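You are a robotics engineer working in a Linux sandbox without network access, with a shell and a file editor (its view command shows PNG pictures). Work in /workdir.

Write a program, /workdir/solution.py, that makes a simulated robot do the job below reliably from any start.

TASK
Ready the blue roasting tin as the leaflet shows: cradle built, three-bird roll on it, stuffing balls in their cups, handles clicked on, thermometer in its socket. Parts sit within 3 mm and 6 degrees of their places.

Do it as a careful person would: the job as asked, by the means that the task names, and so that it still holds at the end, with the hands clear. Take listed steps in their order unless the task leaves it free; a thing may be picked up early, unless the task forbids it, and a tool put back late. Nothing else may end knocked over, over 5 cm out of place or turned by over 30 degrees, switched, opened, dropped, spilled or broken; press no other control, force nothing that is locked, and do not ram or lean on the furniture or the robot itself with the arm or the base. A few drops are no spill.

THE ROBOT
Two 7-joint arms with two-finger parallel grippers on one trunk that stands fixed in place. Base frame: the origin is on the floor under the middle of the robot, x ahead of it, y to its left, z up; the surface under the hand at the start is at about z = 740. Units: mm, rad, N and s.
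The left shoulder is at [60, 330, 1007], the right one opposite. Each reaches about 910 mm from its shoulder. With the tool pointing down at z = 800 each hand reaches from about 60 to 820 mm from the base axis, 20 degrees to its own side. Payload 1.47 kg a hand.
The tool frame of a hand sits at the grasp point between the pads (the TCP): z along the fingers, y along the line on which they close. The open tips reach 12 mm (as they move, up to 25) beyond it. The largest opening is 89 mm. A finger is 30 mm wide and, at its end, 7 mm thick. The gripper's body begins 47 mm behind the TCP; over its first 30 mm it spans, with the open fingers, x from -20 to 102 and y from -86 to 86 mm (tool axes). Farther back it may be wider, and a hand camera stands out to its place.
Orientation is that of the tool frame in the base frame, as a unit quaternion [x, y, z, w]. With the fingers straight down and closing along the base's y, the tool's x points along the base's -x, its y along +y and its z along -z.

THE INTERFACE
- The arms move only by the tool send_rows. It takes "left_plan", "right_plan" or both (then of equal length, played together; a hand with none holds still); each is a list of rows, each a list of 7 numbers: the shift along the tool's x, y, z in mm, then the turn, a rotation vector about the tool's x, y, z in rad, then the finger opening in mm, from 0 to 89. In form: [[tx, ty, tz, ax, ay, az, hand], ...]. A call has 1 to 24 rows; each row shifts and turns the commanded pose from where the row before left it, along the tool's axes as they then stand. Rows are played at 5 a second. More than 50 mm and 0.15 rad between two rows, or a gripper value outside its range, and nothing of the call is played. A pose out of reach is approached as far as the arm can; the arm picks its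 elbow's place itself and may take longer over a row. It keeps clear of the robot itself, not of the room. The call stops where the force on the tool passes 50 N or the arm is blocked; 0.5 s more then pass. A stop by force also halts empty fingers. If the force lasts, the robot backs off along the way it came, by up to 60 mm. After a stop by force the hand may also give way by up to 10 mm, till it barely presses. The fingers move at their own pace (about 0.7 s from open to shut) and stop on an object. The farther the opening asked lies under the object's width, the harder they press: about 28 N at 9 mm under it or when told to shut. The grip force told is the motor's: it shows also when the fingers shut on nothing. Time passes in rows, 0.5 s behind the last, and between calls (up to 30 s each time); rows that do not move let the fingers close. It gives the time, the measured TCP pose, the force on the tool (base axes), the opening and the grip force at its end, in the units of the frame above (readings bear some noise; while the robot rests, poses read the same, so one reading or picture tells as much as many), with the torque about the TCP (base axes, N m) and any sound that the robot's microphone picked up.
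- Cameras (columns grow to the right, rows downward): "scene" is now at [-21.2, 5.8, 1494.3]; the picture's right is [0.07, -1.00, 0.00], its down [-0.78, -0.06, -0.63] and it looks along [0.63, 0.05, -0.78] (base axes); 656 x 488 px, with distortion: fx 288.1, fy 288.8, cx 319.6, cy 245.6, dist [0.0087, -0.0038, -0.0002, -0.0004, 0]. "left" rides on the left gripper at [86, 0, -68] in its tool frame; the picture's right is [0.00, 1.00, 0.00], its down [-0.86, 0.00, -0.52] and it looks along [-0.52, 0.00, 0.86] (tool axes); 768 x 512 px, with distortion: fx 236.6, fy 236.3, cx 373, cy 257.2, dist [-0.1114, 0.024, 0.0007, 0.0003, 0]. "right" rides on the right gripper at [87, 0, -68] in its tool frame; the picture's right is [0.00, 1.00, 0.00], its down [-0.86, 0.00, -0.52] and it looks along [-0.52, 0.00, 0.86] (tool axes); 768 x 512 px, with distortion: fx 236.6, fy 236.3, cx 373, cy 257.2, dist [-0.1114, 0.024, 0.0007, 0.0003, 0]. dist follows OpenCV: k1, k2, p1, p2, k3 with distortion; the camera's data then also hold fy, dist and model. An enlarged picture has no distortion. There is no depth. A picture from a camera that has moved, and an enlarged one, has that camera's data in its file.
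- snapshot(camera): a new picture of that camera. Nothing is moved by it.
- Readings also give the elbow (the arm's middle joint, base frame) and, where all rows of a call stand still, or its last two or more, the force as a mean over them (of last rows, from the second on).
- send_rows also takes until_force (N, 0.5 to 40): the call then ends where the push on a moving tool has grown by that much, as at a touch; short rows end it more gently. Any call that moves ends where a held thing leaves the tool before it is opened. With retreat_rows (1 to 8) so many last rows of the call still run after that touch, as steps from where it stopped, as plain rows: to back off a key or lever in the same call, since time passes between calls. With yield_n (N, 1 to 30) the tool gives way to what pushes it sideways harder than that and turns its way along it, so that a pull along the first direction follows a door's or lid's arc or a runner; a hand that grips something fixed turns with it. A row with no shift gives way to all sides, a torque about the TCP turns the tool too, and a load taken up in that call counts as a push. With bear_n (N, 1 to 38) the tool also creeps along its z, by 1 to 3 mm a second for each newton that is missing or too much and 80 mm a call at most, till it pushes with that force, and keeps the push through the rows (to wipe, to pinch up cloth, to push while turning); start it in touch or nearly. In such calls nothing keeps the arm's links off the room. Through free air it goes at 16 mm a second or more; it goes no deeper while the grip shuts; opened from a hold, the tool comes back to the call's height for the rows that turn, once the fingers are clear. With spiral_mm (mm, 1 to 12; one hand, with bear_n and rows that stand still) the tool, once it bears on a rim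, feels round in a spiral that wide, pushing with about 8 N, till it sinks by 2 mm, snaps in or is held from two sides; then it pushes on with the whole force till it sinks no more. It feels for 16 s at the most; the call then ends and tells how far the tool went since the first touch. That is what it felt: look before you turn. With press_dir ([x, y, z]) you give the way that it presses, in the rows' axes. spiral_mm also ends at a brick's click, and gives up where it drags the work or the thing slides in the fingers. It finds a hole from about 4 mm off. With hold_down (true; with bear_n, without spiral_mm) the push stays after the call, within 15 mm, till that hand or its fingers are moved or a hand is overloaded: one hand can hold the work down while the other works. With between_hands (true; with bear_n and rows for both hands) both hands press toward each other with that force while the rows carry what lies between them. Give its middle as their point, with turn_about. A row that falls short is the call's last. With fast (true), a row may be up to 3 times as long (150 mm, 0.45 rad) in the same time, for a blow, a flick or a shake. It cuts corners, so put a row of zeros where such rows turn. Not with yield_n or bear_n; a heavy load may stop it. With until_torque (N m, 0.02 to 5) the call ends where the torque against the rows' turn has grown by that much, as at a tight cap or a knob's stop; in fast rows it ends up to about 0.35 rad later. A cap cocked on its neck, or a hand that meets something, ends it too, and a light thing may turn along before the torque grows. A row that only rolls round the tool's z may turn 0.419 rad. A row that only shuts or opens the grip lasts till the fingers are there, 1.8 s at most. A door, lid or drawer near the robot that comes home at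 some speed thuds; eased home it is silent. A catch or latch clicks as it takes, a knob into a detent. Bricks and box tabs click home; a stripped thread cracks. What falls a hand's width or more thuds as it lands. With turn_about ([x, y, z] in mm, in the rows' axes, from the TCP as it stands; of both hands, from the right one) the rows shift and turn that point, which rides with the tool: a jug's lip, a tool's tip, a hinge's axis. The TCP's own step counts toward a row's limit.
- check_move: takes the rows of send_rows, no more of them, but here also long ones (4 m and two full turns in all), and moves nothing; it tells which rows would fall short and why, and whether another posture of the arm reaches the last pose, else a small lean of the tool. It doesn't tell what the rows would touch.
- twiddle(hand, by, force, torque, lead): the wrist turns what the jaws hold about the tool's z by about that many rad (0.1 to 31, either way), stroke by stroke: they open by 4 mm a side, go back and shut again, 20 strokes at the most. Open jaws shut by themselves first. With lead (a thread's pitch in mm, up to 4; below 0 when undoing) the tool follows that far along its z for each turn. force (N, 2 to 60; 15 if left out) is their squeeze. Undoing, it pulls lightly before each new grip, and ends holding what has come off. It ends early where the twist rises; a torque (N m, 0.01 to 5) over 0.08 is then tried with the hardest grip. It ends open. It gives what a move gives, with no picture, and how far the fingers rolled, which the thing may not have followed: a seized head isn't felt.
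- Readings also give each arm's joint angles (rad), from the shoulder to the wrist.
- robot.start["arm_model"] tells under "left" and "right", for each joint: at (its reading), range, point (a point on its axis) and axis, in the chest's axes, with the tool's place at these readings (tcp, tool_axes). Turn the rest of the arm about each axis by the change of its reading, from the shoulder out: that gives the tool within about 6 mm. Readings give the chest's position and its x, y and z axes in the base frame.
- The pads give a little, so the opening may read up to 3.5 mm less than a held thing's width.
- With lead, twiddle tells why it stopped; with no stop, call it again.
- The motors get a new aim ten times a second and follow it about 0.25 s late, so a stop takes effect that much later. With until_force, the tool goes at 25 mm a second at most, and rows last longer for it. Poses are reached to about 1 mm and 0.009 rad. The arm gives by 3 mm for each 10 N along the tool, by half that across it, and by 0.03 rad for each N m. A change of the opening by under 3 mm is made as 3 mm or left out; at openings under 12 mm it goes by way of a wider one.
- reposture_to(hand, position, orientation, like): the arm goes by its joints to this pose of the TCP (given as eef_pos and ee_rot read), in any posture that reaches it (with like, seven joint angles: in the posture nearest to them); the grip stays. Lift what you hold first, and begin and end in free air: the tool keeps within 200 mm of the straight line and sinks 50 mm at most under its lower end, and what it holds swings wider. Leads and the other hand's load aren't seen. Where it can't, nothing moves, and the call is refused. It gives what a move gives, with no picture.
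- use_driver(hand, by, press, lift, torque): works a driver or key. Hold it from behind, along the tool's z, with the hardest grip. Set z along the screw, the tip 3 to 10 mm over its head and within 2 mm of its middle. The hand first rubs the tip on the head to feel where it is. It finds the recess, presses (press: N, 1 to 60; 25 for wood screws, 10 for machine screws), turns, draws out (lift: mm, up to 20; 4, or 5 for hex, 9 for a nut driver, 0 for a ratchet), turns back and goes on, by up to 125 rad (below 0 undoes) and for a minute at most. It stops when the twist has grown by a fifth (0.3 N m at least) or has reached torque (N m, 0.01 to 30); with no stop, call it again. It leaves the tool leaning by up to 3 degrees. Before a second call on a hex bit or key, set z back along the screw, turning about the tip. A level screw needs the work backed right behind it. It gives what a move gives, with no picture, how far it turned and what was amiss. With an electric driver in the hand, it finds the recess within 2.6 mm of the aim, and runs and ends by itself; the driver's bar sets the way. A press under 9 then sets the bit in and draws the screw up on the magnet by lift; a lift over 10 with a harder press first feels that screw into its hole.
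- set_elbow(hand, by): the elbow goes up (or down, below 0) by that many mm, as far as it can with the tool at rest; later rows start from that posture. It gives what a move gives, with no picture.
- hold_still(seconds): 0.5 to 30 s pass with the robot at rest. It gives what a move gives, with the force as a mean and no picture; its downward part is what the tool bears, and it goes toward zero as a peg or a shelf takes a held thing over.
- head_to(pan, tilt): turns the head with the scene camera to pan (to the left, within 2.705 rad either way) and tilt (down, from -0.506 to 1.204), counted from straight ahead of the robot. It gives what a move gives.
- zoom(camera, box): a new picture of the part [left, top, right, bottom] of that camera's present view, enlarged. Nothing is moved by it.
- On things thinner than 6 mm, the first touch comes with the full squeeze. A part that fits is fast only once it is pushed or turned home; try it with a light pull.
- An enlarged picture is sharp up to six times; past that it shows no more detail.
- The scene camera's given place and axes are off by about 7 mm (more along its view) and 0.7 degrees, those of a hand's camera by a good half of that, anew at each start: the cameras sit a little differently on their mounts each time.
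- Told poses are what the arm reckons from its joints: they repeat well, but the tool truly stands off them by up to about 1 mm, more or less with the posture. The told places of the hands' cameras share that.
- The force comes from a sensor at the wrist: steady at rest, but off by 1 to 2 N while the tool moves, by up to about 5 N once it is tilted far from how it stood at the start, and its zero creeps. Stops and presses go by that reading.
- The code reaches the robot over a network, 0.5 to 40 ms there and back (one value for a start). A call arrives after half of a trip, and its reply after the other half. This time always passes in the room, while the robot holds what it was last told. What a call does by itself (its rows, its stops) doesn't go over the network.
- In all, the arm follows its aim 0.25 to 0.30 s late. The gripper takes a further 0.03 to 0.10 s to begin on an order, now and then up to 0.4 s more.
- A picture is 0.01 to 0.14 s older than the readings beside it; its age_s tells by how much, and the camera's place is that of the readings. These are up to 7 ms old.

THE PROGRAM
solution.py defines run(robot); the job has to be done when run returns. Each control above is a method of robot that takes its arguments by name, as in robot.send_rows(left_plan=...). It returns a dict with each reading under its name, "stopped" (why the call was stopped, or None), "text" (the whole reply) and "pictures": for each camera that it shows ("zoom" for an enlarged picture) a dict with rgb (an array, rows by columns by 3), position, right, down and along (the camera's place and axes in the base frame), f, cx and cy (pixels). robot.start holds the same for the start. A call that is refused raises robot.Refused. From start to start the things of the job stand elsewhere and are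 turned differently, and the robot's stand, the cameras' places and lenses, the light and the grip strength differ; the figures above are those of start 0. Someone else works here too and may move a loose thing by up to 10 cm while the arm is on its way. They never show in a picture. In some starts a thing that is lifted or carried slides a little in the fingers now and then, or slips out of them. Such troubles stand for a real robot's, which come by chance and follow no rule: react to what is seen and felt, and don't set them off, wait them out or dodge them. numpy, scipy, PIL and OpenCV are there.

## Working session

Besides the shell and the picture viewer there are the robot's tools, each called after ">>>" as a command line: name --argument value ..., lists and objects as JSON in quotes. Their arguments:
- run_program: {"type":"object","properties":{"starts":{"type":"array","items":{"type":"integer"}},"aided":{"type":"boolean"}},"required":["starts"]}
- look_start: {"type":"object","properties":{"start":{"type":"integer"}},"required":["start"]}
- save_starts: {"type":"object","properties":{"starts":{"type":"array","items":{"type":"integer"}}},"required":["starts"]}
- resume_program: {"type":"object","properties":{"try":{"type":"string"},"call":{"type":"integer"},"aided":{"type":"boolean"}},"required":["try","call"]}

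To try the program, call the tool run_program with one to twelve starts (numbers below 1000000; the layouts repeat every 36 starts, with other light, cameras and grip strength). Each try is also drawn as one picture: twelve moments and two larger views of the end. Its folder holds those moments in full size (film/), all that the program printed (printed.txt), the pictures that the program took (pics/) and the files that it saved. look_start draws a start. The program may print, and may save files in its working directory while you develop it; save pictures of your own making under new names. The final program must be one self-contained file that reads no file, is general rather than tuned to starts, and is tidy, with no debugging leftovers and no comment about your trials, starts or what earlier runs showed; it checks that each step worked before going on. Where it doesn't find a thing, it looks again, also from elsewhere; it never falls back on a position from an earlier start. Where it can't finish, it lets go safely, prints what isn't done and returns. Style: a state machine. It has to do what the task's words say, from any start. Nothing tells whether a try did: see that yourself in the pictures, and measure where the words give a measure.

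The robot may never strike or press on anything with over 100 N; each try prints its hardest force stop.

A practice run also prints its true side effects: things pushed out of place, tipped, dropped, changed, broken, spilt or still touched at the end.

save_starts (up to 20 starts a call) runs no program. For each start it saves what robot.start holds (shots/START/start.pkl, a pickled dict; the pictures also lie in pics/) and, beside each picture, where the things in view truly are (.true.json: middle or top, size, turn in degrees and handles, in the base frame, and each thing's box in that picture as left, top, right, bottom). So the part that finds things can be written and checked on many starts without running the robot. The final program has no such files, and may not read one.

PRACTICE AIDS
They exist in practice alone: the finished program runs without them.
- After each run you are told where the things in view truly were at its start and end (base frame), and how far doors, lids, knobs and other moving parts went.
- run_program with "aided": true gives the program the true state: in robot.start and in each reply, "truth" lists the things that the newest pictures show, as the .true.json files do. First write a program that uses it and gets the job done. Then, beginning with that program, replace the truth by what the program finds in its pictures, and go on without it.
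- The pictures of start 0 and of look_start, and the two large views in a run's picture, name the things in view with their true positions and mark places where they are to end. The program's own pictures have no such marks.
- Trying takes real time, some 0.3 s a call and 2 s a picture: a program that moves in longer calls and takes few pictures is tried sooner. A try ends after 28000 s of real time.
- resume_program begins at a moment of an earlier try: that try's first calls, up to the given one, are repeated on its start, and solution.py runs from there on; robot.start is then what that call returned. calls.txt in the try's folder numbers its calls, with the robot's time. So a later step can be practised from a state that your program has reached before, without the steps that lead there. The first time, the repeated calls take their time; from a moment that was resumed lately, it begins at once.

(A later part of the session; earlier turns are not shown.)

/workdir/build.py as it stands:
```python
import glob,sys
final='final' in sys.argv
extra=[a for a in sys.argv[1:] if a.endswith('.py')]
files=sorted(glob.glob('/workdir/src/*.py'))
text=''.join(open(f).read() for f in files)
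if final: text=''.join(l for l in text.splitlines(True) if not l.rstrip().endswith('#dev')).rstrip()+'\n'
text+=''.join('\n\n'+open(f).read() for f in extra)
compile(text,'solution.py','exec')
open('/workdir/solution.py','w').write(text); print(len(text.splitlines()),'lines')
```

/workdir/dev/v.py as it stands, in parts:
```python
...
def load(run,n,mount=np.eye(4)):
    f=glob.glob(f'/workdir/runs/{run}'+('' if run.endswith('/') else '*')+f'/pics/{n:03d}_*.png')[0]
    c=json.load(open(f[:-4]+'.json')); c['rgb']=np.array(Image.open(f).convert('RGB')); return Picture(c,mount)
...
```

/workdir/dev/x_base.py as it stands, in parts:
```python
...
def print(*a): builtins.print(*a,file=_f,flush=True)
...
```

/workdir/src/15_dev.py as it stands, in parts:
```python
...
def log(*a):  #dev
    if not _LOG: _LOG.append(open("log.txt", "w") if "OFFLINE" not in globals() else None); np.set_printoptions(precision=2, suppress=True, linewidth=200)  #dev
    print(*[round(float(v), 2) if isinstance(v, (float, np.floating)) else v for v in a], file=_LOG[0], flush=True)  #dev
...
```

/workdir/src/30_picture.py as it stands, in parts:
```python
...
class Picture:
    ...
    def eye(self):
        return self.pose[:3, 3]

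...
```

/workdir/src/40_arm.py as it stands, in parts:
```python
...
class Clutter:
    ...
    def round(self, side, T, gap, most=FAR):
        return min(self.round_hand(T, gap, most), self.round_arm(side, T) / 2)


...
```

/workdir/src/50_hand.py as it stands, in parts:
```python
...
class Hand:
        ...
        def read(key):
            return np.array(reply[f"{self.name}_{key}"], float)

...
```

```bash
cd /workdir; cat src/40_arm.py src/70_plan.py
```

```text
# ---------------------------------------------------------------- what an arm can reach, and the room it needs

def shoulder(side):
    return np.array([60.0, 330.0 * side, 1007.0])


def dot(a, b):
    return (a * b).sum(-1)


def posture(side, T):
    """Joint angles with the elbow up, and the places of elbow and wrist, for tool poses T (any leading axes)."""
    upper, fore, upper_bend, fore_bend = 297.7, 351.2, 0.177, 0.223
    x, z = T[..., :3, 0], T[..., :3, 2]
    flange = T[..., :3, 3] - 247 * z - shoulder(side)
    forearm = unit(flange * [1, 1, 0])
    for _ in range(6):
        offset = unit(forearm - z * dot(forearm, z)[..., None])
        wrist = flange - 76 * offset
        span, outward = np.linalg.norm(wrist, axis=-1), unit(wrist * [1, 1, 0])
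        rise = np.arcsin(wrist[..., 2] / span)
        at_shoulder = np.arccos(((upper ** 2 + span ** 2 - fore ** 2) / (2 * upper * span)).clip(-1, 1))
        at_wrist = np.arccos(((fore ** 2 + span ** 2 - upper ** 2) / (2 * fore * span)).clip(-1, 1))
        pitch = (rise - at_wrist - fore_bend)[..., None]
        forearm = outward * np.cos(pitch) + Z * np.sin(pitch)

    def angle(a, b, axis):
        return np.arctan2(dot(np.cross(a, b), axis), dot(a, b))

    joints = np.stack([-side * angle(X, outward, Z), np.pi / 2 - rise - at_shoulder - upper_bend, 0 * span,
                       upper_bend + fore_bend + at_shoulder + at_wrist,
                       -side * angle(np.cross(Z, outward), np.cross(forearm, z), forearm),
                       np.arccos(dot(forearm, z).clip(-1, 1)), -side * angle(offset, x, z)], -1)
    lift = (rise + at_shoulder)[..., None]
    return joints, shoulder(side) + upper * (outward * np.cos(lift) + Z * np.sin(lift)), shoulder(side) + wrist


def strain(side, T, slack=0.0):
    """How awkward tool poses are for the arm; infinite where it can't take them. slack eases the limits."""
    joints = posture(side, T)[0]
    inward, q = joints[..., 0], np.moveaxis(np.abs(joints), -1, 0)
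    able = ((inward < 1.3 + slack) & (q[3] > 0.66 - slack) & (q[3] < 2.9) & (q[4] < 1.9 + slack)
            & (q[5] > 0.3 - slack) & (q[5] < 2.6) & (q[6] < 2.75 + slack))
    cost = (2.5 * (inward - 0.6).clip(0) + 6 * (0.95 - q[3]).clip(0) + 0.3 * q[4] + 3 * (0.6 - q[5]).clip(0)
            + 0.1 * q[6] + 2 * (q[6] - 1.9).clip(0))
    return np.where(able, cost, np.inf)


def finger_boxes(gap):
    """Boxes (low and high corner, tool frame) round the finger on the +y side: pad, backing and links."""
    y, tip = gap / 2, fingertips(gap)
    return np.array([[(-15, y, tip - 45), (15, y + 7, tip)],
                     [(-9, y, tip - 45), (9, y + 13, tip - 9)],
                     [(-15, max(y - 20, 0), -47), (15, y + 18, tip - 41)],
                     [(-9, y, -80), (9, y + 34, tip - 51)],
                     [(-9, y, -85), (9, min(y + 52, 86), tip - 60)]])


BODY_BOXES = np.array([[(-26, 0, -85), (26, 52, -47)], [(-38, 0, -170), (38, 52, -85)],
                       [(-56, 0, -126), (0, 20, -83)], [(68, 0, -105), (106, 20, -58)],
                       [(25, 0, -135), (90, 12, -88)]], float)


def box_distance(points, boxes):
    outside = np.maximum(boxes[:, None, 0] - points, points - boxes[:, None, 1])
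    return np.sqrt((outside.clip(0) ** 2).sum(-1)) + outside.max(-1).clip(None, 0)


def link_distance(points, a, b):
    along = ((points - a) @ (b - a) / ((b - a) @ (b - a))).clip(0, 1)
    return np.linalg.norm(points - a - along[:, None] * (b - a), axis=1)


class Clutter:
    """Points on everything that hand and arm have to keep clear of."""

    FAR = 30.0

    def __init__(self, points):
        points = points[np.unique(np.rint(points / 1.5) @ [1e8, 1e4, 1], return_index=True)[1]]
        self.points = points[points[:, 2] > TABLE + 2]
        self.tall = self.points[self.points[:, 2] > TABLE + 60]
        self.tree = cKDTree(self.points)
        self.patches = {}

    def gap_to(self, points):
        return min(self.tree.query(points, distance_upper_bound=self.FAR)[0].min(), self.FAR)

    def near(self, point):
        cell = tuple(np.rint(point / 30) * 30)
        if cell not in self.patches:
            self.patches[cell] = self.points[self.tree.query_ball_point(cell, 185)]
        return self.patches[cell]

    def round_hand(self, T, gap, most=FAR):
        """Free space round the gripper at pose T."""
        boxes = np.r_[finger_boxes(gap), BODY_BOXES]
        slope = T[2, :3]
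        lowest = ((T[2, 3] + boxes[:, :, 0] * slope[0]).min(1) + (boxes[:, :, 2] * slope[2]).min(1)
                  - boxes[:, 1, 1] * abs(slope[1]))
        x, y, z = local = T[:3, :3].T @ (self.near(carry(T, (20, 0, -65))) - T[:3, 3]).T
        np.abs(y, out=y)
        half = np.where(z > -47 + most, 15, np.where(x > 0, 106, 56))
        local = local[:, (z < 25 + most) & (np.abs(x) < half + most) & (y < min(gap / 2 + 52, 86) + most)]
        return min(box_distance(local.T, boxes).min(initial=most), 2 * (lowest.min() - TABLE))

    def round_arm(self, side, T):
        """Free space round the wrist and the forearm."""
        _, elbow, wrist = posture(side, T)
        neck, flange = carry(T, [(0, 0, -185), (0, 0, -255)])
        hinge, middle = 35 * unit(np.cross(wrist - elbow, T[:3, 2])), 0.6 * wrist + 0.4 * elbow
        links = ((neck, flange, 50), (flange, wrist, 52), (wrist - hinge, wrist + hinge, 52), (wrist, middle, 62),
                 (middle, elbow, 84))
        return min(min(link_distance(self.tall, a, b).min(initial=1e3), min(a[2], b[2]) - TABLE) - radius
                   for a, b, radius in links)

    def round(self, side, T, gap, most=FAR):
        return min(self.round_hand(T, gap, most), self.round_arm(side, T) / 2)


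def tool_pose(place, yaw, lean=(0.0, 0.0)):
    """Fingers down, the camera's side toward yaw; lean (degrees along x and y) swings the fingertips that way."""
    return twist([*place, lean[1], -lean[0], 0]) @ turn(Z, yaw) @ turn(X, 180)


def tool_angles(T):
    """The yaw and lean of tool_pose."""
    lean = unit(T[:2, 2]) * np.degrees(np.arccos(np.clip(-T[2, 2], -1, 1)))
    return yaw_of(inverse(tool_pose((0, 0, 0), 0, lean) @ turn(X, 180)) @ T), lean


def raised(T, by):
    return shift(0, 0, by) @ T


def sweep(side, A, B):
    """Poses in a straight line from A to B, with the wrist turning the way that keeps it off its stop."""
    ends = []
    for T in (A, B):
        yaw, lean = tool_angles(T)
        x, y = T[:2, 3] - shoulder(side)[:2]
        bearing = np.degrees(np.arctan2(y, x))
        ends.append(np.r_[T[:3, 3], bearing + wrap(yaw - bearing), lean])
    change = ends[1] - ends[0]
    count = int(max(np.linalg.norm(change[:3]) / 20, np.linalg.norm(change[3:]) / 6)) + 2
    return np.array([tool_pose(v[:3], v[3], v[4:]) for v in np.linspace(*ends, count)])


# ---------------------------------------------------------------- choosing grips and paths

HOVER, LEAST_ROOM, HOOK_OPENING = 70.0, 0.6, 60.0


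@dataclass(eq=False)
class Move:
    """One hand takes a thing with the tool at pick, and lets go of it with the tool at put.

    place is None where the thing is only shifted, and grip too where it is dragged by the open fingers."""

    hand: Hand
    thing: Thing
    grip: Grip
    pick: np.ndarray
    put: np.ndarray
    place: Place = None
    shifts: bool = True

    @property
    def opening(self):
        return self.grip.width + self.thing.kind.margin if self.grip else HOOK_OPENING


def backed(T, by=HOVER):
    return T @ shift(0, 0, -by)


class Options:
    """Tool poses for one end of a move, by grip, site and twin. The room round one is checked once it is a favourite."""

    def __init__(self, hand, holds, sites, clutter_at, spread):
        self.side, self.holds, self.clutter_at, self.spread = hand.side, holds, clutter_at, spread
        self.poses = poses = sites @ np.array([grip.pose for grip in holds])[:, None, None]
        lean = np.degrees(np.arccos(np.clip(-poses[..., 2, 2], -1, 1)))
        self.costs = np.where(lean < 62, 0.03 * lean, np.inf)
        for variants in (poses, backed(poses), raised(poses, 50)):
            able = np.isfinite(self.costs)
            self.costs[able] += strain(hand.side, variants[able]) / 3
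        for T in hand.failures:
            self.costs += 6 * (np.abs(poses - T).max(-2) @ [25, 25, 25, 1] < 9)
        self.checked = np.zeros(self.costs.shape, bool)

    def best(self):
        return self.costs.reshape(len(self.costs), -1).min(1)

    def favourite(self, k):
        return (k, *np.unravel_index(self.costs[k].argmin(), self.costs.shape[1:]))

    def settled(self, k):
        """Whether the favourite with grip k has been checked before; checks it otherwise."""
        index = self.favourite(k)
        if self.checked[index]:
            return True
        T, clutter, shut, room = self.poses[index], self.clutter_at(index[1]), self.holds[k].width, 12.0
        wide = shut + self.spread
        for pose, gap in ((T, wide), (T, shut), (backed(T, 20), wide), (backed(T), wide), (raised(T, 20), shut),
                          (raised(T, 50), shut)):
            room = clutter.round_hand(pose, gap, room) if room > LEAST_ROOM else room
        for pose in (T, backed(T), raised(T, 50)):
            room = min(room, clutter.round_arm(self.side, pose) / 2) if room > LEAST_ROOM else room
        self.costs[index] += 6 / room - 6 / 12 if room > LEAST_ROOM else np.inf
        self.checked[index] = True
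        return False


def plan_move(world, hands, things, goals, rough=False):
    """The easiest way to take one of the things to one of the goal poses, or None. The first hand is preferred."""
    kind = things[0].kind
    holds = [grip for grip in kind.grips if rough or not grip.rough]
    starts = np.array([thing.pose for thing in things])[:, None] @ np.array(kind.twins)
    round_thing = functools.cache(lambda k: world.clutter(things[k]))
    round_goal = world.clutter(things[0] if len(things) == 1 else None)
    choices = [(hand, Options(hand, holds, starts, round_thing, kind.margin),
                Options(hand, holds, np.array(goals)[None], lambda _: round_goal, kind.slack)) for hand in hands]
    extras = np.add.outer(0.7 * np.arange(len(hands)), [grip.cost for grip in holds])
    while True:
        totals = np.array([picks.best() + puts.best() for _, picks, puts in choices]) + extras
        choice, k = np.unravel_index(totals.argmin(), totals.shape)
        if np.isinf(totals[choice, k]):
            return None
        hand, picks, puts = choices[choice]
        if puts.settled(k) and picks.settled(k):
            pick, put = picks.favourite(k), puts.favourite(k)
            return Move(hand, things[pick[1]], holds[k], picks.poses[pick], puts.poses[put])


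def plan_put(world, hand, width, goals):
    """The best of the goal poses for the thing that the hand holds, or None."""
    held, clutter = world.held, world.clutter()
    puts = Options(hand, [Grip(inverse(held.pose), width, 0.0, False)], np.array(goals)[None], lambda _: clutter,
                   held.kind.slack)
    while np.isfinite(puts.best()[0]):
        if puts.settled(0):
            return goals[puts.favourite(0)[2]]
    return None


def seats(world, place):
    """All the poses in which a part may be let go of at its place."""
    twins = place.kind.twins
    if place.kind is BALL:
        twins = spins(Z, (0, 8, -8), HALF_TURNS)
        twins = [turn(Z, 90) @ T for T in twins]
    if place.kind is THERMOMETER:
        twins = [raised(T, 18) for T in twins]
    return world.tin.pose @ place.pose @ np.array(twins)


def free_spots(world, without=None):
    """Spots on the free table in front of the robot, the handiest first."""
    xs, ys = np.arange(max(world.bounds()[0][0] + 60, 300), 640, 20), np.arange(-300, 400, 20)
    spots = np.array([spot for spot in itertools.product(xs, ys) if world.floor((*spot, 0)) == TABLE])
    spots = spots[cKDTree(world.clutter(without).points[:, :2]).query(spots)[0] > 45]
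    return spots[np.argsort(np.linalg.norm((spots - [400, 0]) * [1, 1.3], axis=1))]


def rest_spots(world, thing, count=14):
    """Poses in which the thing could be laid down on the free table."""
    kind, low = thing.kind, world.bounds()[0]
    taken = cKDTree(world.clutter(thing).points[:, :2])
    rest, chosen, poses = list(kind.rests.values())[-1][-1], [], []
    for spot in free_spots(world, thing):
        if len(chosen) < count and all(np.linalg.norm(spot - other) > 50 for other in chosen):
            turned = [flat(*spot, TABLE, yaw) @ rest for yaw in np.arange(0, kind.period or 1, 30)]
            turned = [T for T in turned if taken.query(carry(T, kind.shape.skin[::5])[:, :2])[0].min() > 25
                      and carry(T, kind.shape.skin)[:, 0].min() > low[0] + 25]
            chosen, poses = chosen + [spot] * bool(turned), poses + turned
    return poses


def plan_relay(world, hands, things, goals):
    """A move to a spot from which a second move reaches one of the goals."""
    kind = things[0].kind
    stops = [Thing(kind, T) for T in rest_spots(world, things[0])]
    for _ in range(4):
        onward = plan_move(world, world.hands, stops, goals) if stops else None
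        if not onward:
            return None
        move = plan_move(world, hands, things, onward.thing.pose @ np.array(kind.twins), rough=True)
        if move:
            return move
        stops.remove(onward.thing)
    return None


def plan_drag(world, hands, thing, goals):
    """A move that hooks the open fingers behind a handle and draws it out to where it can be gripped."""
    clutter = world.clutter(thing)
    for distance, lean, twin, flip, hand in itertools.product((90, 75, 60, 45, 30), (15, 25, 35, 42, 49), HALF_TURNS,
                                                              HALF_TURNS, hands):
        toward = thing.pose @ twin @ turn(Z, 90)
        pick = (toward @ shift(-12 - 9.5 * np.tan(np.radians(lean)), 0, -2) @ turn(X, 180) @ turn(Y, -lean)
                @ shift(-15, 0, -fingertips(HOOK_OPENING)) @ flip)
        slides = [shift(*toward[:3, 0] * by) for by in np.linspace(0, distance, 5)]
        poses = [slide @ T for slide in slides[::2] for T in (pick, backed(pick))]
        if (np.isfinite(strain(hand.side, np.array(poses))).all()
                and all(clutter.gap_to(carry(slide, thing.skin)) > 5 for slide in slides[1:])
                and all(clutter.round(hand.side, T, HOOK_OPENING) > 2 for T in poses)):
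            before, thing.pose = thing.pose, slides[-1] @ thing.pose
            onward = plan_move(world, world.hands, [thing], goals) or plan_relay(world, world.hands, [thing], goals)
            thing.pose = before
            if onward:
                return Move(hand, thing, None, pick, slides[-1] @ pick)
    return None


def plan_step(world, hands, things, place):
    """A move straight to the place, or else one that makes such a move possible."""
    goals = seats(world, place)
    move = plan_move(world, hands, things, goals)
    if move:
        move.place, move.shifts = place, False
    move = move or plan_relay(world, hands, things, goals)
    for thing in things if place.kind is HANDLE else ():
        move = move or plan_drag(world, hands, thing, goals)
    return move


def within_reach(side, T):
    """T, drawn in toward the shoulder as far as the arm needs."""
    inward = unit((shoulder(side) - T[:3, 3]) * [1, 1, 0])
    poses = np.array([shift(*(inward * by)) @ T for by in range(0, 200, 10)])
    return poses[(posture(side, poses)[0][:, 3] > 0.66).argmax()]


def detours(side, A, B):
    """Ways from A to B as lists of stops: straight, then over ever higher arches, then round by chance."""
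    def lifted(T, height):
        return within_reach(side, raised(T, height - T[2, 3])) if height > T[2, 3] else T

    for height in (0, 850, 875, 900, 930, 970):
        yield [A, lifted(A, height), lifted(B, height), B]
    random = np.random.default_rng(0)
    for k in range(400):
        stops = []
        for near, far in ((A, B), (B, A)):
            T = (near if random.random() < 0.7 else far).copy()
            T[:3, 3] = near[:3, 3] + (far - near)[:3, 3] * random.uniform(0, 0.5)
            scatter = (30 + k / 3) * random.normal([-0.4, -0.4 * side, 0.8], 0.7)
            scatter[2] = max(scatter[2], min(A[2, 3], B[2, 3]) - T[2, 3])
            stops.append(within_reach(side, shift(*scatter) @ T))
        yield [A, *stops, B]


def plan_path(hand, goal, clutter, load=None):
    """Straight legs from the hand's pose to goal that keep clear, or None. load: points on what the hand holds."""
    def room(T):
        space = clutter.round(hand.side, T, max(hand.opening, hand.gap), 16)
        if load is not None:
            points = carry(T, load)
            space = min(space, clutter.gap_to(points), points[:, 2].min() - TABLE)
        return space

    def passable(path):
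        if np.abs(np.diff(posture(hand.side, path)[0], axis=0)).max() > 0.6:
            return False
        if np.isinf(strain(hand.side, path[2:], 0.15)).any():
            return False
        needs = np.min([0.7 * space - 1 + 0.08 * np.linalg.norm(path[:, :3, 3] - T[:3, 3], axis=1)
                        for T, space in ends], 0)
        return all(room(path[k]) >= min(needs[k], 14) for k in np.random.default_rng(0).permutation(len(path)))

    ends = [(T, room(T)) for T in (hand.aim, goal)]
    for stops in detours(hand.side, hand.aim, goal):
        legs = [sweep(hand.side, A, B) for A, B in zip(stops, stops[1:]) if A is not B]
        if passable(np.concatenate(legs)):
            return legs
    return None


def viewpoint(hand, clutter, point, distance, twist_by=0.0):
    """A pose from which the hand's camera sees the point, the camera's side turned by twist_by from outward."""
    outward = unit((point - shoulder(hand.side))[:2])
    yaw = np.degrees(np.arctan2(outward[1], outward[0])) + twist_by
    for farther, lean, slant in itertools.product((0, 40, 90), (0, 15, 30), (26, 13, 0)):
        T = tool_pose((0, 0, 0), yaw, outward * lean)
        ray = carry(T @ turn(Y, -slant), Z)
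        T = shift(*(point - (distance + farther) * ray - carry(T, hand.camera_on_tool[:3, 3]))) @ T
        if strain(hand.side, T) < 3 and clutter.round(hand.side, T, hand.opening) > 18:
            return T
    return None
```

```bash
cd /workdir; python3 build.py; cat src/15_dev.py; ls runs | tail -30; ls runs/026_start13 | head -20; ls runs/026_start13/pics | head; cat runs/026_start13/pics/$(ls runs/026_start13/pics | grep json | sed -n 12p); head -c 2500 runs/026_start13/log.txt; head -30 runs/026_start13/calls.txt | cut -c1-200
```

```text
2298 lines
import pickle, time, json  #dev
_LOG = []; _FITS = []; _CALLS = [0, 0, 0]  #dev
def log(*a):  #dev
    if not _LOG: _LOG.append(open("log.txt", "w") if "OFFLINE" not in globals() else None); np.set_printoptions(precision=2, suppress=True, linewidth=200)  #dev
    print(*[round(float(v), 2) if isinstance(v, (float, np.floating)) else v for v in a], file=_LOG[0], flush=True)  #dev
def log_reply(h, r):  #dev
    _CALLS[0] += hasattr(h, 'aim')  #dev
    extra = [l for l in r["text"].split("\n") if not l.startswith(("left_", "right_", "t:", "chest", "head pan", "left joints al", "right joints al", "stopped in"))]  #dev
    e = untwist(inverse(h.aim) @ h.pose) if hasattr(h, "aim") else 0  #dev
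    log("   ", h.name[0], "t", r["t"], h.pose[:3, 3], "e", e, "F", h.force, "M", h.torque, "gap", h.gap, h.squeeze, "q", "[" + " ".join("%.3f" % a for a in h.joints) + "]", (r["stopped"] or "")[:(300 if "left the" in (r["stopped"] or "") else 90)], " | ".join(extra)[:300])  #dev
def pv(T):  #dev
    return "(%.1f %.1f %.1f yaw %.1f z %.3f %.3f %.3f)" % (*T[:3, 3], yaw_of(T), *T[:3, 2])  #dev
STOP = [99]  #dev
def _plain(o, memo, robot):  #dev
    if id(o) in memo: return ("ref", memo[id(o)])  #dev
    if o is robot: return ("robot",)  #dev
    if type(o).__name__ == "Wrapped": return ("robot",)  #dev
    if isinstance(o, Kind): return ("kind", o.name if o.name != "rack" else [k for k, r in RACKS.items() if r.kind is o][0].name + " rack")  #dev
    if isinstance(o, (Clutter, Picture, Exception)): return ("v", None)  #dev
    if isinstance(o, np.ndarray) and o.dtype == np.uint8: return ("rgb", o.shape)  #dev
    if isinstance(o, (list, tuple)): return (type(o).__name__, [_plain(x, memo, robot) for x in o])  #dev
    if isinstance(o, dict): return ("dict", [(_plain(k, memo, robot), _plain(x, memo, robot)) for k, x in o.items()])  #dev
    if type(o).__name__ in globals() and hasattr(o, "__dict__") and not isinstance(o, Enum):  #dev
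        memo[id(o)] = n = len(memo); return ("obj", type(o).__name__, n, {k: _plain(x, memo, robot) for k, x in o.__dict__.items() if k != "cached"})  #dev
    return ("v", o) if not isinstance(o, Enum) else ("state", o.name)  #dev
def _revive(p, memo, robot):  #dev
    t = p[0]  #dev
    if t == "ref": return memo[p[1]]  #dev
    if t == "robot": return robot  #dev
    if t == "state": return State[p[1]]  #dev
    if t == "kind": return {**{k.name: k for k in globals().values() if isinstance(k, Kind)}, **{k.name + " rack": r.kind for k, r in RACKS.items()}}[p[1]]  #dev
    if t == "rgb": return np.zeros(p[1], np.uint8)  #dev
    if t in ("list", "tuple"): return {"list": list, "tuple": tuple}[t](_revive(x, memo, robot) for x in p[1])  #dev
    if t == "dict": return {_revive(k, memo, robot): _revive(x, memo, robot) for k, x in p[1]}  #dev
    if t == "obj":  #dev
        memo[p[2]] = o = object.__new__(globals()[p[1]])  #dev
        if p[1] == "World": o.cached = (None, None)  #dev
        for k, x in p[3].items(): setattr(o, k, _revive(x, memo, robot))  #dev
        return o  #dev
    return p[1]  #dev
_STATES = []; _SEARCHES = []  #dev
def checkpoint(job, state):  #dev
    if "OFFLINE" in globals(): return  #dev
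    if state.name in ("CHOOSE", "SEAT", "RECOVER", "CARRY", "FINISH", "RELEASE", "INSPECT", "DONE"):  #dev
        log("checkpoint", len(_STATES), "call", _CALLS[0] + _CALLS[2]); _STATES.append((state.name, _CALLS[0] + _CALLS[2], _plain(job, {}, job.robot)))  #dev
        pickle.dump(_STATES[-1], open("state%03d.pkl" % (len(_STATES) - 1), "wb")); pickle.dump(_FITS, open("fits.pkl", "wb"))  #dev
        if state.name == "CHOOSE" and len(job.world.placed) >= STOP[0]: Job.choose = lambda s: State.FINISH  #dev
021_start0
022_start0
023_start1
023_start3
023_start5
024_start0
024_start1
024_start10
024_start11
024_start12
024_start13
024_start2
024_start4
024_start6
024_start7
024_start8
024_start9
025_start7
026_start0
026_start10
026_start11
026_start12
026_start13
026_start14
026_start15
026_start2
026_start3
026_start4
026_start5
026_start7
calls.txt
film
film.png
fits.pkl
log.txt
pics
printed.txt
searches.pkl
solution.py
state000.pkl
state001.pkl
state002.pkl
state003.pkl
state004.pkl
state005.pkl
state006.pkl
state007.pkl
state008.pkl
state009.pkl
state010.pkl
000_left.json
000_left.png
000_right.json
000_right.png
000_scene.json
000_scene.png
004_zoom.json
004_zoom.png
005_zoom.json
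005_zoom.png
{"position": [544.2, -41.9, 955.6], "right": [-0.9746, 0.2241, -0.0014], "down": [0.1909, 0.8335, 0.5185], "along": [0.1174, 0.505, -0.8551], "f": 267.0, "cx": 436.6, "cy": 331.6, "age_s": 0.049}    l t 0.0 [460.8 186.  981.2] e 0 F [0. 0. 0.] M [0. 0. 0.] gap 88.8 0.0 q [1.442 -0.304 -1.004 2.157 -0.278 1.164 -2.569]  
    r t 0.0 [ 425.2 -182.9 1025.4] e 0 F [0. 0. 0.] M [0. 0. 0.] gap 88.8 0.1 q [1.424 -0.478 -0.864 2.150 -0.368 1.333 -2.431]  
== START
    l t 3.5 [ 229.9  360.  1199.8] e [ 230.55  174.46 -218.6    -0.     -0.   -179.77] F [ 0.1  0.2 -0.1] M [-0.02  0.01 -0.01] gap 88.8 0.0 q [-0.166 -0.855 -0.003 2.016 -0.003 1.981 -0.171]  
    r t 6.4 [ 260.3 -450.2 1170.3] e [ 164.9  -267.3  -144.9     0.      0.36  180.  ] F [ 0.   0.2 -0.2] M [-0.03  0.    0.  ] gap 88.8 0.2 q [-0.545 -0.730 0.000 2.059 0.003 1.813 -0.543]  
    zoom 0 [367, 238, 557, 380]
    zoom 1 [215, 232, 398, 368]
    zoom 2 [71, 220, 261, 362]
    zoom 3 [370, 158, 499, 254]
    zoom 4 [257, 155, 378, 246]
    zoom 5 [139, 143, 279, 247]
room (188.7 503.1 740.0 yaw 0.0 z 0.000 0.000 1.000) 0.65 leaflet (804.9 75.0 740.0 yaw 1.0 z 0.000 0.000 1.000) 0.83
tin blue [0.64]
tin (579.6 47.0 740.0 yaw -89.6 z 0.000 0.000 1.000)
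== CALIBRATE
    l t 11.4 [479.6 279.6 939.4] e [249.6   80.4  260.6    0.11  -0.23   0.11] F [0.3 0.4 0.3] M [-0.06  0.04  0.  ] gap 88.8 0.1 q [0.087 -0.122 0.031 2.257 0.003 1.011 0.115]  
play 11 {}
    l t 14.2 [612.2  29.2 924. ] e [ 0.24  0.19 -0.14 -0.03 -0.11 -0.23] F [0.1 0.4 0.5] M [-0.05  0.01 -0.01] gap 88.8 0.0 q [0.349 0.595 0.211 1.353 -0.126 1.208 0.075]  
    zoom 6 [73, 0, 642, 379]
  fit tin (566.2 58.9 743.4 yaw -89.6 z -0.004 0.004 1.000) moved [-12.06 -13.35   3.37   0.22  -0.26   0.02] proof 0.72
play 14 {}
    l t 18.0 [579.1  73.  887.5] e [-0.23 -0.06  0.41  0.05 -0.11  0.16] F [0.2 0.1 0.1] M [-0.01  0.03  0.  ] gap 88.8 0.1 q [0.466 0.440 -0.009 1.688 0.007 1.018 1.269]  
    zoom 7 [49, 0, 657, 404]
  fit tin (566.9 61.2 744.4 yaw -89.7 z -0.001 -0.002 1.000) moved [-2.31  0.72  4.4   0.04  0.11 -0.1 ] proof 0.71
play 23 {}
    l t 23.6 [562.8  42.5 887.9] e [-0.12 -0.01  0.01  0.07 -0.09  0.05] F [0.1 0.1 0.2] M [-0.02  0.01 -0.01] gap 88.8 0.0 q [0.168 0.469 0.419 1.689 -0.220 1.028 -1.136]  
    zoom 8 [35, 0, 630, 396]
  fit tin (565.1 58.5 745.0 yaw -89.7 z 0.004 0.002 1.000) moved [ 2.69 -1.79  5.02 -0.23 -0.1  -0.01] proof 0.68
mount left [ 0.53 -2.32  4.85 -0.28 -0.2   0.24] (565.5 60.2 740.0 yaw -90.0 z -0.001 -0.002 1.000) tip [-0.39  0.05 -0.39] [0.72 0.71 0.67 0.72]
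play 17 {}
    l t 29.0 [479.51 280.24 940.19] e [-0.49 -0.24 -0.19  0.    0.   -0.11] F [0.  0.3 0.2] M [-0.05  0.    0.  ] gap 88.8 0.1 q [1 3.5 s reposture_to
2 6.4 s reposture_to
3 6.4 s zoom
4 6.5 s zoom
5 6.5 s zoom
6 6.5 s zoom
7 6.6 s zoom
8 6.6 s zoom
9 11.4 s reposture_to
10 14.2 s send_rows
11 14.2 s zoom
12 18.0 s send_rows
13 18.0 s zoom
14 23.6 s send_rows
15 23.6 s zoom
16 29.0 s send_rows
17 30.9 s reposture_to
18 32.7 s reposture_to
19 35.9 s send_rows
20 35.9 s zoom
21 39.6 s send_rows
22 39.6 s zoom
23 45.2 s send_rows
24 45.3 s zoom
25 49.4 s send_rows
26 51.2 s reposture_to
27 51.2 s zoom
28 51.7 s zoom
29 51.8 s zoom
30 51.8 s zoom
```

```bash
cd /workdir; ls dev; cat dev/errs2.py; cat dev/srch.py; cat dev/v.py; cat dev/tinset.py; cat dev/x_drop.py
```

```text
cams.pkl
cat.py
ed.py
errs.py
errs2.py
fingfit.py
fit_frame.py
fit_rest.py
fit_tin.py
fit_tin2.py
fit_tin3.py
fits.py
fk.py
lg.py
mkresume.py
mkworld.py
mount13L.npy
mount13R.npy
mount2L.npy
parfit.py
plantest.py
sheet.py
srch.py
swivel.py
tinset.pkl
tinset.py
u.py
v.py
world0.pkl
world1.pkl
world10.pkl
world3.pkl
world4.pkl
world5.pkl
world6.pkl
world7.pkl
world8.pkl
world9.pkl
x_base.py
x_drop.py
x_fing.py
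x_fix.py
x_handle.py
x_resume.py
x_roll.py
x_survey.py
import sys,re,glob,numpy as np
# errors that CHECK measured, in the tool's axes and in the base axes
rows=[]
for f in sorted(sum((glob.glob(f'/workdir/runs/{a}*/log.txt') for a in sys.argv[1:]),[])):
    st=None; run=f.split('/')[-2]
    for l in open(f):
        if l.startswith('=='): st=l.split()[1]
        m=re.match(r'move (\w+) (\w+) .* -> \((\S+) (\S+) (\S+) yaw (\S+) z (\S+) (\S+)',l)
        if m: hand,yaw,lean=m[1],np.radians(float(m[6])),np.array([float(m[7]),float(m[8])])
        m=re.match(r'seat height (\S+) error \[(.*)\]',l)
        if m: e=np.array(m[2].split(),float)
        m=re.match(r'  fit \w+ \(\S+ \S+ \S+ yaw (\S+)',l)
        if m: ty=np.radians(float(m[1]))
        m=re.match(r'placed (\w+) \[(.*)\]',l)
        if m and st=='CHECK':
            d=np.array(m[2].split(),float); R=lambda a:np.array([[np.cos(a),-np.sin(a)],[np.sin(a),np.cos(a)]])
            w=R(ty)@d[:2]; t=R(-yaw)@(w-e); rows.append((run,m[1],*w,*e,*t,*(R(-yaw)@lean)))
for k in ('frame','rod','roll','ball','handle','thermometer'):
    a=np.array([r[2:] for r in rows if r[1]==k])
    if len(a): print(k,len(a),'base',a[:,:2].mean(0).round(1),a[:,:2].std(0).round(1),'seat',a[:,2:4].mean(0).round(1),a[:,2:4].std(0).round(1),'tool(net)',a[:,4:6].mean(0).round(1),a[:,4:6].std(0).round(1),'max',np.linalg.norm(a[:,:2],axis=1).max().round(1))
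for run in sorted({r[0] for r in rows}):
    for k in ('rod','ball'):
        a=np.array([r[2:] for r in rows if r[1]==k and r[0]==run])
        if len(a)>2: print(run,k,len(a),'base',a[:,:2].mean(0).round(1),a[:,:2].std(0).round(1),'seat',a[:,2:4].mean(0).round(1),'tool(net)',a[:,4:6].mean(0).round(1),a[:,4:6].std(0).round(1))
import sys; sys.path.insert(0,'/workdir/dev')
from fits import *
class R: start={}
def searches(r): return pickle.load(open(f'/workdir/runs/{r}/searches.pkl','rb'))
def case(r,k):
    plain,point,ps=searches(r)[k]; job=v._revive(plain,{},R); out=[]
    z=zooms(r); own=len(re.findall(r'^ +zoom \d+ ',open(f'/workdir/runs/{r}/log.txt').read(),re.M))
    for n,pose,tool,fingers in ps:
        p=load(r+'/',z[len(z)-own+n]); p.pose,p.tool,p.number=pose,tool,n; p.fingers=p.screens=fingers; out.append(p)
    return job.world,point,out
def lost(r):
    """index of the search that follows each loss"""
    k=-1; out=[]; pend=None
    for l in open(f'/workdir/runs/{r}/log.txt'):
        if l.startswith('LOST'): pend=l.split()[1]
        if l.startswith('searching'):
            k+=1
            if pend: out.append((k,pend)); pend=None
    return out
def crop(p,items,centre,half,w):
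    s=max(1,w/(2*half*p.scale(centre))); im=draw(p,items,s,0.7); u,vv=(p.project(centre)*s).astype(int); h=int(half*p.scale(centre)*s)
    im=np.pad(im,((2*h,2*h),(2*h,2*h),(0,0))); u=int(np.clip(u,-h,768*s+h)); vv=int(np.clip(vv,-h,512*s+h))
    return cv2.resize(im[vv+h:vv+3*h,u+h:u+3*h],(w,w),interpolation=cv2.INTER_AREA)
def label(im,t): cv2.putText(im,t,(4,18),0,0.55,(0,0,0),3); cv2.putText(im,t,(4,18),0,0.55,(255,255,0),1); return im
import sys,glob,json,pickle,time
OFFLINE=1
sys.path.insert(0,'/workdir/dev')
for _f in sorted(glob.glob('/workdir/src/[0-8]*.py')): exec(compile(open(_f).read(),_f,'exec'))
from PIL import Image
np.set_printoptions(precision=2,suppress=True,linewidth=170)
def load(run,n,mount=np.eye(4)):
    f=glob.glob(f'/workdir/runs/{run}'+('' if run.endswith('/') else '*')+f'/pics/{n:03d}_*.png')[0]
    c=json.load(open(f[:-4]+'.json')); c['rgb']=np.array(Image.open(f).convert('RGB')); return Picture(c,mount)
def draw(p,items,s=1,gamma=1.0):
    im=cv2.resize(p.rgb,None,fx=s,fy=s,interpolation=cv2.INTER_CUBIC)
    if gamma!=1: im=(255*(im/255.)**gamma).astype(np.uint8)
    cols=[(255,255,0),(0,255,0),(255,0,255),(0,255,255)]
    for k,(sh,T) in enumerate(items):
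        _,px,n=p.outline(sh,T)
        for (u,v),(a,b) in zip((px+0.5)*s-0.5,n):
            cv2.line(im,(int((u-1.2*b)*16),int((v+1.2*a)*16)),(int((u+1.2*b)*16),int((v-1.2*a)*16)),cols[k%4],1,cv2.LINE_AA,4)
    return im
def sheet(ims,cols=2,out='/workdir/m1.png',w=None):
    if w: ims=[cv2.resize(i,(w,w*2//3),interpolation=cv2.INTER_AREA) for i in ims]
    ims=list(ims)
    while len(ims)%cols: ims.append(ims[0]*0)
    Image.fromarray(np.vstack([np.hstack(ims[k:k+cols]) for k in range(0,len(ims),cols)])).save(out)
def tri(obs):
    A=np.zeros((3,3));b=np.zeros(3); L=[(p.eye,p.rays(uv)) for p,uv in obs]
    for o,d in L:
        M=np.eye(3)-np.outer(d,d);A+=M;b+=M@o
    p=np.linalg.solve(A,b)
    return p,np.array([np.linalg.norm(np.cross(p-o,d)) for o,d in L])
def top(p,c,half,z,s=3):
    xs=np.arange(-half[0],half[0],1/s); ys=np.arange(half[1],-half[1],-1/s)
    G=np.stack([*np.meshgrid(xs,ys),np.full((len(ys),len(xs)),z)],-1)
    im=cv2.remap(p.rgb,p.project(carry(c,G)).astype(np.float32),None,cv2.INTER_CUBIC)
    for x in range(-int(half[0]//10)*10,int(half[0]),10):
        for y in range(-int(half[1]//10)*10,int(half[1]),10):
            cv2.circle(im,(int(round((x+half[0])*s)),int(round((half[1]-y)*s))),1 if (x%50 or y%50) else 3,(255,255,0),-1)
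    return im
def zooms(d): return sorted(int(f.split('/')[-1][:3]) for f in glob.glob(f'/workdir/runs/{d}/pics/*_zoom.png'))
def overhead(k,run='008'):
    d=f'{run}_start{k}'
    return from_above([load(d+'/',n) for n in zooms(d)[:6]],(150,-560),(1000,700))
S8=[0,1,3,4,5,6,7,8,9,10]
import sys; sys.path.insert(0,'/workdir/dev')
from fits import *
class R: start={}
def state(r,n): return v._revive(pickle.load(open(f'/workdir/runs/{rundir(r)}/state{n:03d}.pkl','rb'))[2],{},R)
def tinset(r,truth):
    L=open(f'/workdir/runs/{rundir(r)}/log.txt').read().split('\n'); F=[f for f in fits(r) if f[0]=='tin']; k=-1; out=[]; cp=None; st=''
    for l in L:
        if l.startswith('== '): st=l[3:]
        if l.startswith('checkpoint'): cp=int(l.split()[1])
        m=re.match(r' +([lr]) t .* gap ([\d.]+)',l)
        if m: side,gap=m.group(1),float(m.group(2))
        if l.startswith('  fit tin'):
            k+=1
            if st not in('CARRY','CHECK'): continue
            job=state(r,cp+(st=='CHECK')); h=[h for h in job.hands if h.name[0]==side][0]
            p=pic(r,F[k][1][0],F[k][2][0]); p.tool=p.told@inverse(h.camera_on_tool)
            fingers=Shape(mesh=100.0)
            for (low,high),s in itertools.product(finger_boxes(gap),(1,-1)): fingers.box(low*[1,s,1],high*[1,s,1])
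            p.fingers=list(fingers.solids_at(p.tool)); job.world.move_tin(truth)
            job.world.shade([p],job.world.tin,job.held if st=='CARRY' else None); p.number=F[k][1][0]; p.fields={}
            out.append((r,side,st,len(job.world.placed),p.number,p.pose,p.screens,[(t.kind.name,t.pose) for t in job.world.placed]))
    return out
if __name__=='__main__':
    T=flat(665,60,740,-90)
    S=tinset('011',T)+tinset('015',T); pickle.dump(S,open('/workdir/dev/tinset.pkl','wb')); print(len(S))
DROP = {"frame": 0.5, "rod": 0.35, "roll": 0.6, "ball": 0.25, "handle": 0.5, "thermometer": 0.6}
_run0 = Job.run
def _run(job, state=State.START):
    import sys
    rng = np.random.default_rng(int(abs(job.hands[0].pose[0, 3]) * 1000 + job.robot.start["pictures"]["left"]["f"] * 1e3) + SEED)
    send, doom = job.robot.send_rows, {"at": None, "count": Counter()}
    names = list(DROP); first = FIRST[int(job.robot.start["pictures"]["left"]["f"] * 1e3 + SEED) % len(FIRST)]
    print("drops from", names[first])
    for n in names[:first]: DROP[n] = 0
    DROP[names[first]] = max(DROP[names[first]], 0.5 + 0.4 * (first != 3 and first != 1))
    lift0, carry0 = job.lift, job.carry
    class Wrapped:
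        def __getattr__(s, k): return getattr(job.robot, k)
        def send_rows(s, **kw):
            if doom.get("now") and job.world.held:
                key = [k for k in kw if k.endswith("_plan")][0]; rows = kw[key]
                k = int(len(rows) * doom["u"]); gap = job.hand.gap
                kw[key] = rows[:k] + [r[:6] + [min(gap + 14, 89.0)] for r in rows[k:k + 2]]
                r = dict(send(**kw)); r["stopped"] = "INJECTED: the held thing left the tool"; doom["now"] = doom["at"] = None
                return r
            return send(**kw)
    for h in job.hands: h.robot = Wrapped()
    def lift():
        name = job.world.held.kind.name; doom["at"] = None
        if rng.random() < DROP.get(name, 0) and job.setbacks == 0:
            doom["at"] = "lift" if rng.random() < 0.3 else "carry"; doom["u"] = rng.uniform(0.6, 0.99) if doom["at"] == "lift" else rng.uniform(0, 0.99)
        doom["now"] = doom["at"] == "lift"
        return lift0()
    def carry_():
        doom["now"] = doom["at"] == "carry"
        return carry0()
    Job.lift, Job.carry = lambda s: lift(), lambda s: carry_()
    _run0(job, state)
Job.run = _run
SEED = 0; FIRST = [0, 1, 1, 2, 3, 4, 0]
```

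```bash
cd /workdir; cat > dev/camoff.py <<'EOF'
import sys,re,glob,json,numpy as np
from scipy.spatial.transform import Rotation as Ro
np.set_printoptions(precision=2,suppress=True,linewidth=170)
# told camera position minus logged pose, per hand
for run in sys.argv[1:]:
    z=sorted(glob.glob(f'/workdir/runs/{run}/pics/*_zoom.json')); L=open(f'/workdir/runs/{run}/log.txt').read().split('\n')
    rows={'l':[], 'r':[]}; tip={'l':np.zeros(3),'r':np.zeros(3)}
    s0={k:json.load(open(f'/workdir/runs/{run}/pics/000_{n}.json')) for k,n in (('l','left'),('r','right'))}
    R=lambda c:np.array([c['right'],c['down'],c['along']]).T
    Rt=np.diag([-1.,1,-1]); first={}
    for l in L:
        m=re.match(r' +([lr]) t (\S+) \[([^\]]*)\]',l)
        if m:
            side,t,pos=m[1],float(m[2]),np.array(m[3].split(),float); first.setdefault(side,pos)
        m=re.match(r'mount (\w)\w+ .* tip \[([^\]]*)\]',l)
        if m: tip[m[1]]=np.array(m[2].split(),float)
        m=re.match(r' +zoom (\d+) ',l)
        if m:
            c=json.load(open(z[int(m[1])]))
            if c['position'][2]>1400: continue
            Rc=Rt.T@R(s0[side]); T=R(c)@Rc.T
            rows[side].append((np.array(c['position']),pos-T@tip[side],T,t))
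    for side in 'lr':
        r=rows[side]; A=np.concatenate([np.c_[np.eye(3),x[2]] for x in r]); b=np.concatenate([x[0]-x[1] for x in r])
        v=np.linalg.lstsq(A,b,rcond=None)[0]; res=(b-A@v).reshape(-1,3)
        print(run,side,len(r),'base',v[:3],'tool',v[3:],'res sd',res.std(0),'start',Rt.T@(np.array(s0[side]['position'])-first[side]))
        P=np.array([x[1] for x in r]); A2=np.c_[A,np.concatenate([np.kron(np.eye(3),p[None]-[500,0,850]) for p in P])]
        v=np.linalg.lstsq(A2,b,rcond=None)[0]; res=(b-A2@v).reshape(-1,3); print('   with linear',v[:3],v[3:6],(v[6:]*1000).reshape(3,3).tolist().__repr__()[:0],(v[6:]*1000).round(1),res.std(0))
EOF
python3 dev/camoff.py 024_start13 024_start2 024_start4 024_start7 024_start10 023_start3 023_start5; cat runs/024_start13/pics/000_left.json
```

```text
024_start13 l 120 base [ 0.84  0.03 -0.25] tool [ 86.51  -0.11 -67.94] res sd [0.15 0.14 0.15] start [ 85.9   0.  -67.8]
   with linear [ 0.83 -0.01 -0.31] [ 86.5   -0.12 -68.02]  [-0.1  0.1  0.4 -0.1  0.2  0.  -0.1 -0.1 -0.5] [0.15 0.14 0.15]
024_start13 r 57 base [-0.7  -0.72 -0.54] tool [ 86.52  -0.07 -68.14] res sd [0.13 0.14 0.15] start [ 87.1  -0.6 -67.6]
   with linear [-0.71 -0.73 -0.54] [ 86.54  -0.07 -68.15]  [ 0.1 -0.   0.5  0.2  0.1 -0.5 -0.   0.2  0.1] [0.13 0.13 0.14]
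024_start2 l 104 base [ 0.4  -0.7  -0.19] tool [ 86.63  -0.16 -67.76] res sd [0.14 0.17 0.16] start [ 86.2  -0.9 -67.5]
   with linear [ 0.41 -0.71 -0.25] [ 86.62  -0.18 -67.79]  [-0.3  0.   0.2  0.2 -0.1 -0.7  0.1  0.2  0.6] [0.14 0.17 0.15]
024_start2 r 51 base [-1.    0.21  0.14] tool [ 86.67  -0.06 -67.26] res sd [0.14 0.15 0.16] start [ 87.7   0.2 -67.1]
   with linear [-0.99  0.2   0.23] [ 86.67  -0.07 -67.2 ]  [-0.2 -0.1  0.3  0.3  0.2 -0.6 -0.   0.3 -0.2] [0.14 0.14 0.15]
024_start4 l 107 base [-0.75 -0.04 -0.12] tool [ 86.57  -0.04 -67.74] res sd [0.14 0.16 0.15] start [ 87.5  -0.1 -67.8]
   with linear [-0.72 -0.01 -0.16] [ 86.58  -0.01 -67.79]  [ 0.1 -0.3  0.1 -0.3  0.1  1.  -0.2  0.   0.1] [0.14 0.15 0.15]
024_start4 r 68 base [ 0.56  0.6  -0.04] tool [ 86.57  -0.11 -67.65] res sd [0.16 0.14 0.15] start [ 86.    0.6 -67.4]
   with linear [ 0.54  0.6  -0.01] [ 86.57  -0.09 -67.64]  [ 0.1 -0.2 -1.1  0.1 -0.  -0.3 -0.3  0.1  0.6] [0.15 0.14 0.14]
024_start7 l 169 base [-0.45  0.79 -0.2 ] tool [ 86.71   0.01 -67.51] res sd [0.14 0.14 0.16] start [ 87.3   0.7 -67.7]
   with linear [-0.44  0.79 -0.17] [ 86.71   0.01 -67.46]  [-0.1  0.  -0.2 -0.2  0.1 -0.4  0.1  0.1 -0.6] [0.14 0.14 0.16]
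024_start7 r 19 base [ 1.16 -0.18 -0.53] tool [ 86.71   0.04 -67.8 ] res sd [0.14 0.13 0.22] start [ 85.2  -0.1 -67.4]
   with linear [ 1.13 -0.22 -0.66] [ 86.77   0.05 -67.95]  [ 0.3  0.5 -0.7  0.5  0.5 -0.3 -0.3 -0.4  0.2] [0.15 0.12 0.22]
024_start10 l 132 base [ 1.09 -0.02 -0.38] tool [ 86.61  -0.08 -67.84] res sd [0.16 0.17 0.17] start [ 85.5   0.  -67.4]
   with linear [ 1.1  -0.01 -0.38] [ 86.61  -0.08 -67.83]  [ 0.2 -0.   0.4  0.  -0.  -0.1  0.   0.  -0.4] [0.15 0.17 0.17]
024_start10 r 81 base [-0.7  -0.91 -0.33] tool [ 86.71  -0.01 -67.67] res sd [0.15 0.15 0.16] start [ 87.1  -0.6 -67.4]
   with linear [-0.69 -0.9  -0.35] [ 86.7   -0.02 -67.69]  [ 0.1  0.1  0.2 -0.1  0.4 -0.6  0.1  0.  -0.8] [0.15 0.14 0.16]
023_start3 l 161 base [-0.9   0.07 -0.2 ] tool [ 86.4   -0.09 -68.08] res sd [0.17 0.15 0.18] start [ 87.4  -0.1 -67.7]
   with linear [-0.88  0.04 -0.23] [ 86.38  -0.08 -68.1 ]  [-0.2 -0.  -0.3 -0.1  0.2  0.6 -0.3  0.1  0.5] [0.17 0.14 0.18]
023_start3 r 35 base [ 0.54  0.8  -0.13] tool [ 86.33   0.09 -67.95] res sd [0.14 0.12 0.15] start [ 85.7   0.5 -68. ]
   with linear [ 0.54  0.78 -0.06] [ 86.35   0.09 -67.9 ]  [-0.2 -0.  -0.9  0.1  0.   0.4  0.  -0.3  0. ] [0.13 0.12 0.14]
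023_start5 l 131 base [ 0.95  0.19 -0.21] tool [ 86.55  -0.02 -67.7 ] res sd [0.17 0.15 0.18] start [ 85.8  -0.3 -67.8]
   with linear [ 0.95  0.21 -0.28] [ 86.56  -0.01 -67.69]  [ 0.1 -0.   0.5 -0.1 -0.   0.8  0.3  0.3 -0.5] [0.17 0.15 0.16]
023_start5 r 57 base [-0.39 -1.02 -0.64] tool [ 86.76  -0.06 -67.88] res sd [0.17 0.18 0.18] start [ 87.1  -0.8 -67.2]
   with linear [-0.42 -1.04 -0.46] [ 86.78  -0.06 -67.71]  [ 0.1 -0.1 -0.7 -0.2 -0.2 -0.6 -0.   0.2 -0.3] [0.16 0.17 0.18]
{"position": [374.9, 186.0, 1049.0], "right": [-0.0022, 1.0, 0.0004], "down": [0.8562, 0.0017, 0.5167], "along": [0.5167, 0.0015, -0.8562], "f": 236.6, "cx": 373.0, "cy": 257.2, "fy": 236.3, "dist": [-0.1114, 0.024, 0.0007, 0.0003, 0], "model": "radial", "age_s": 0.042}
```

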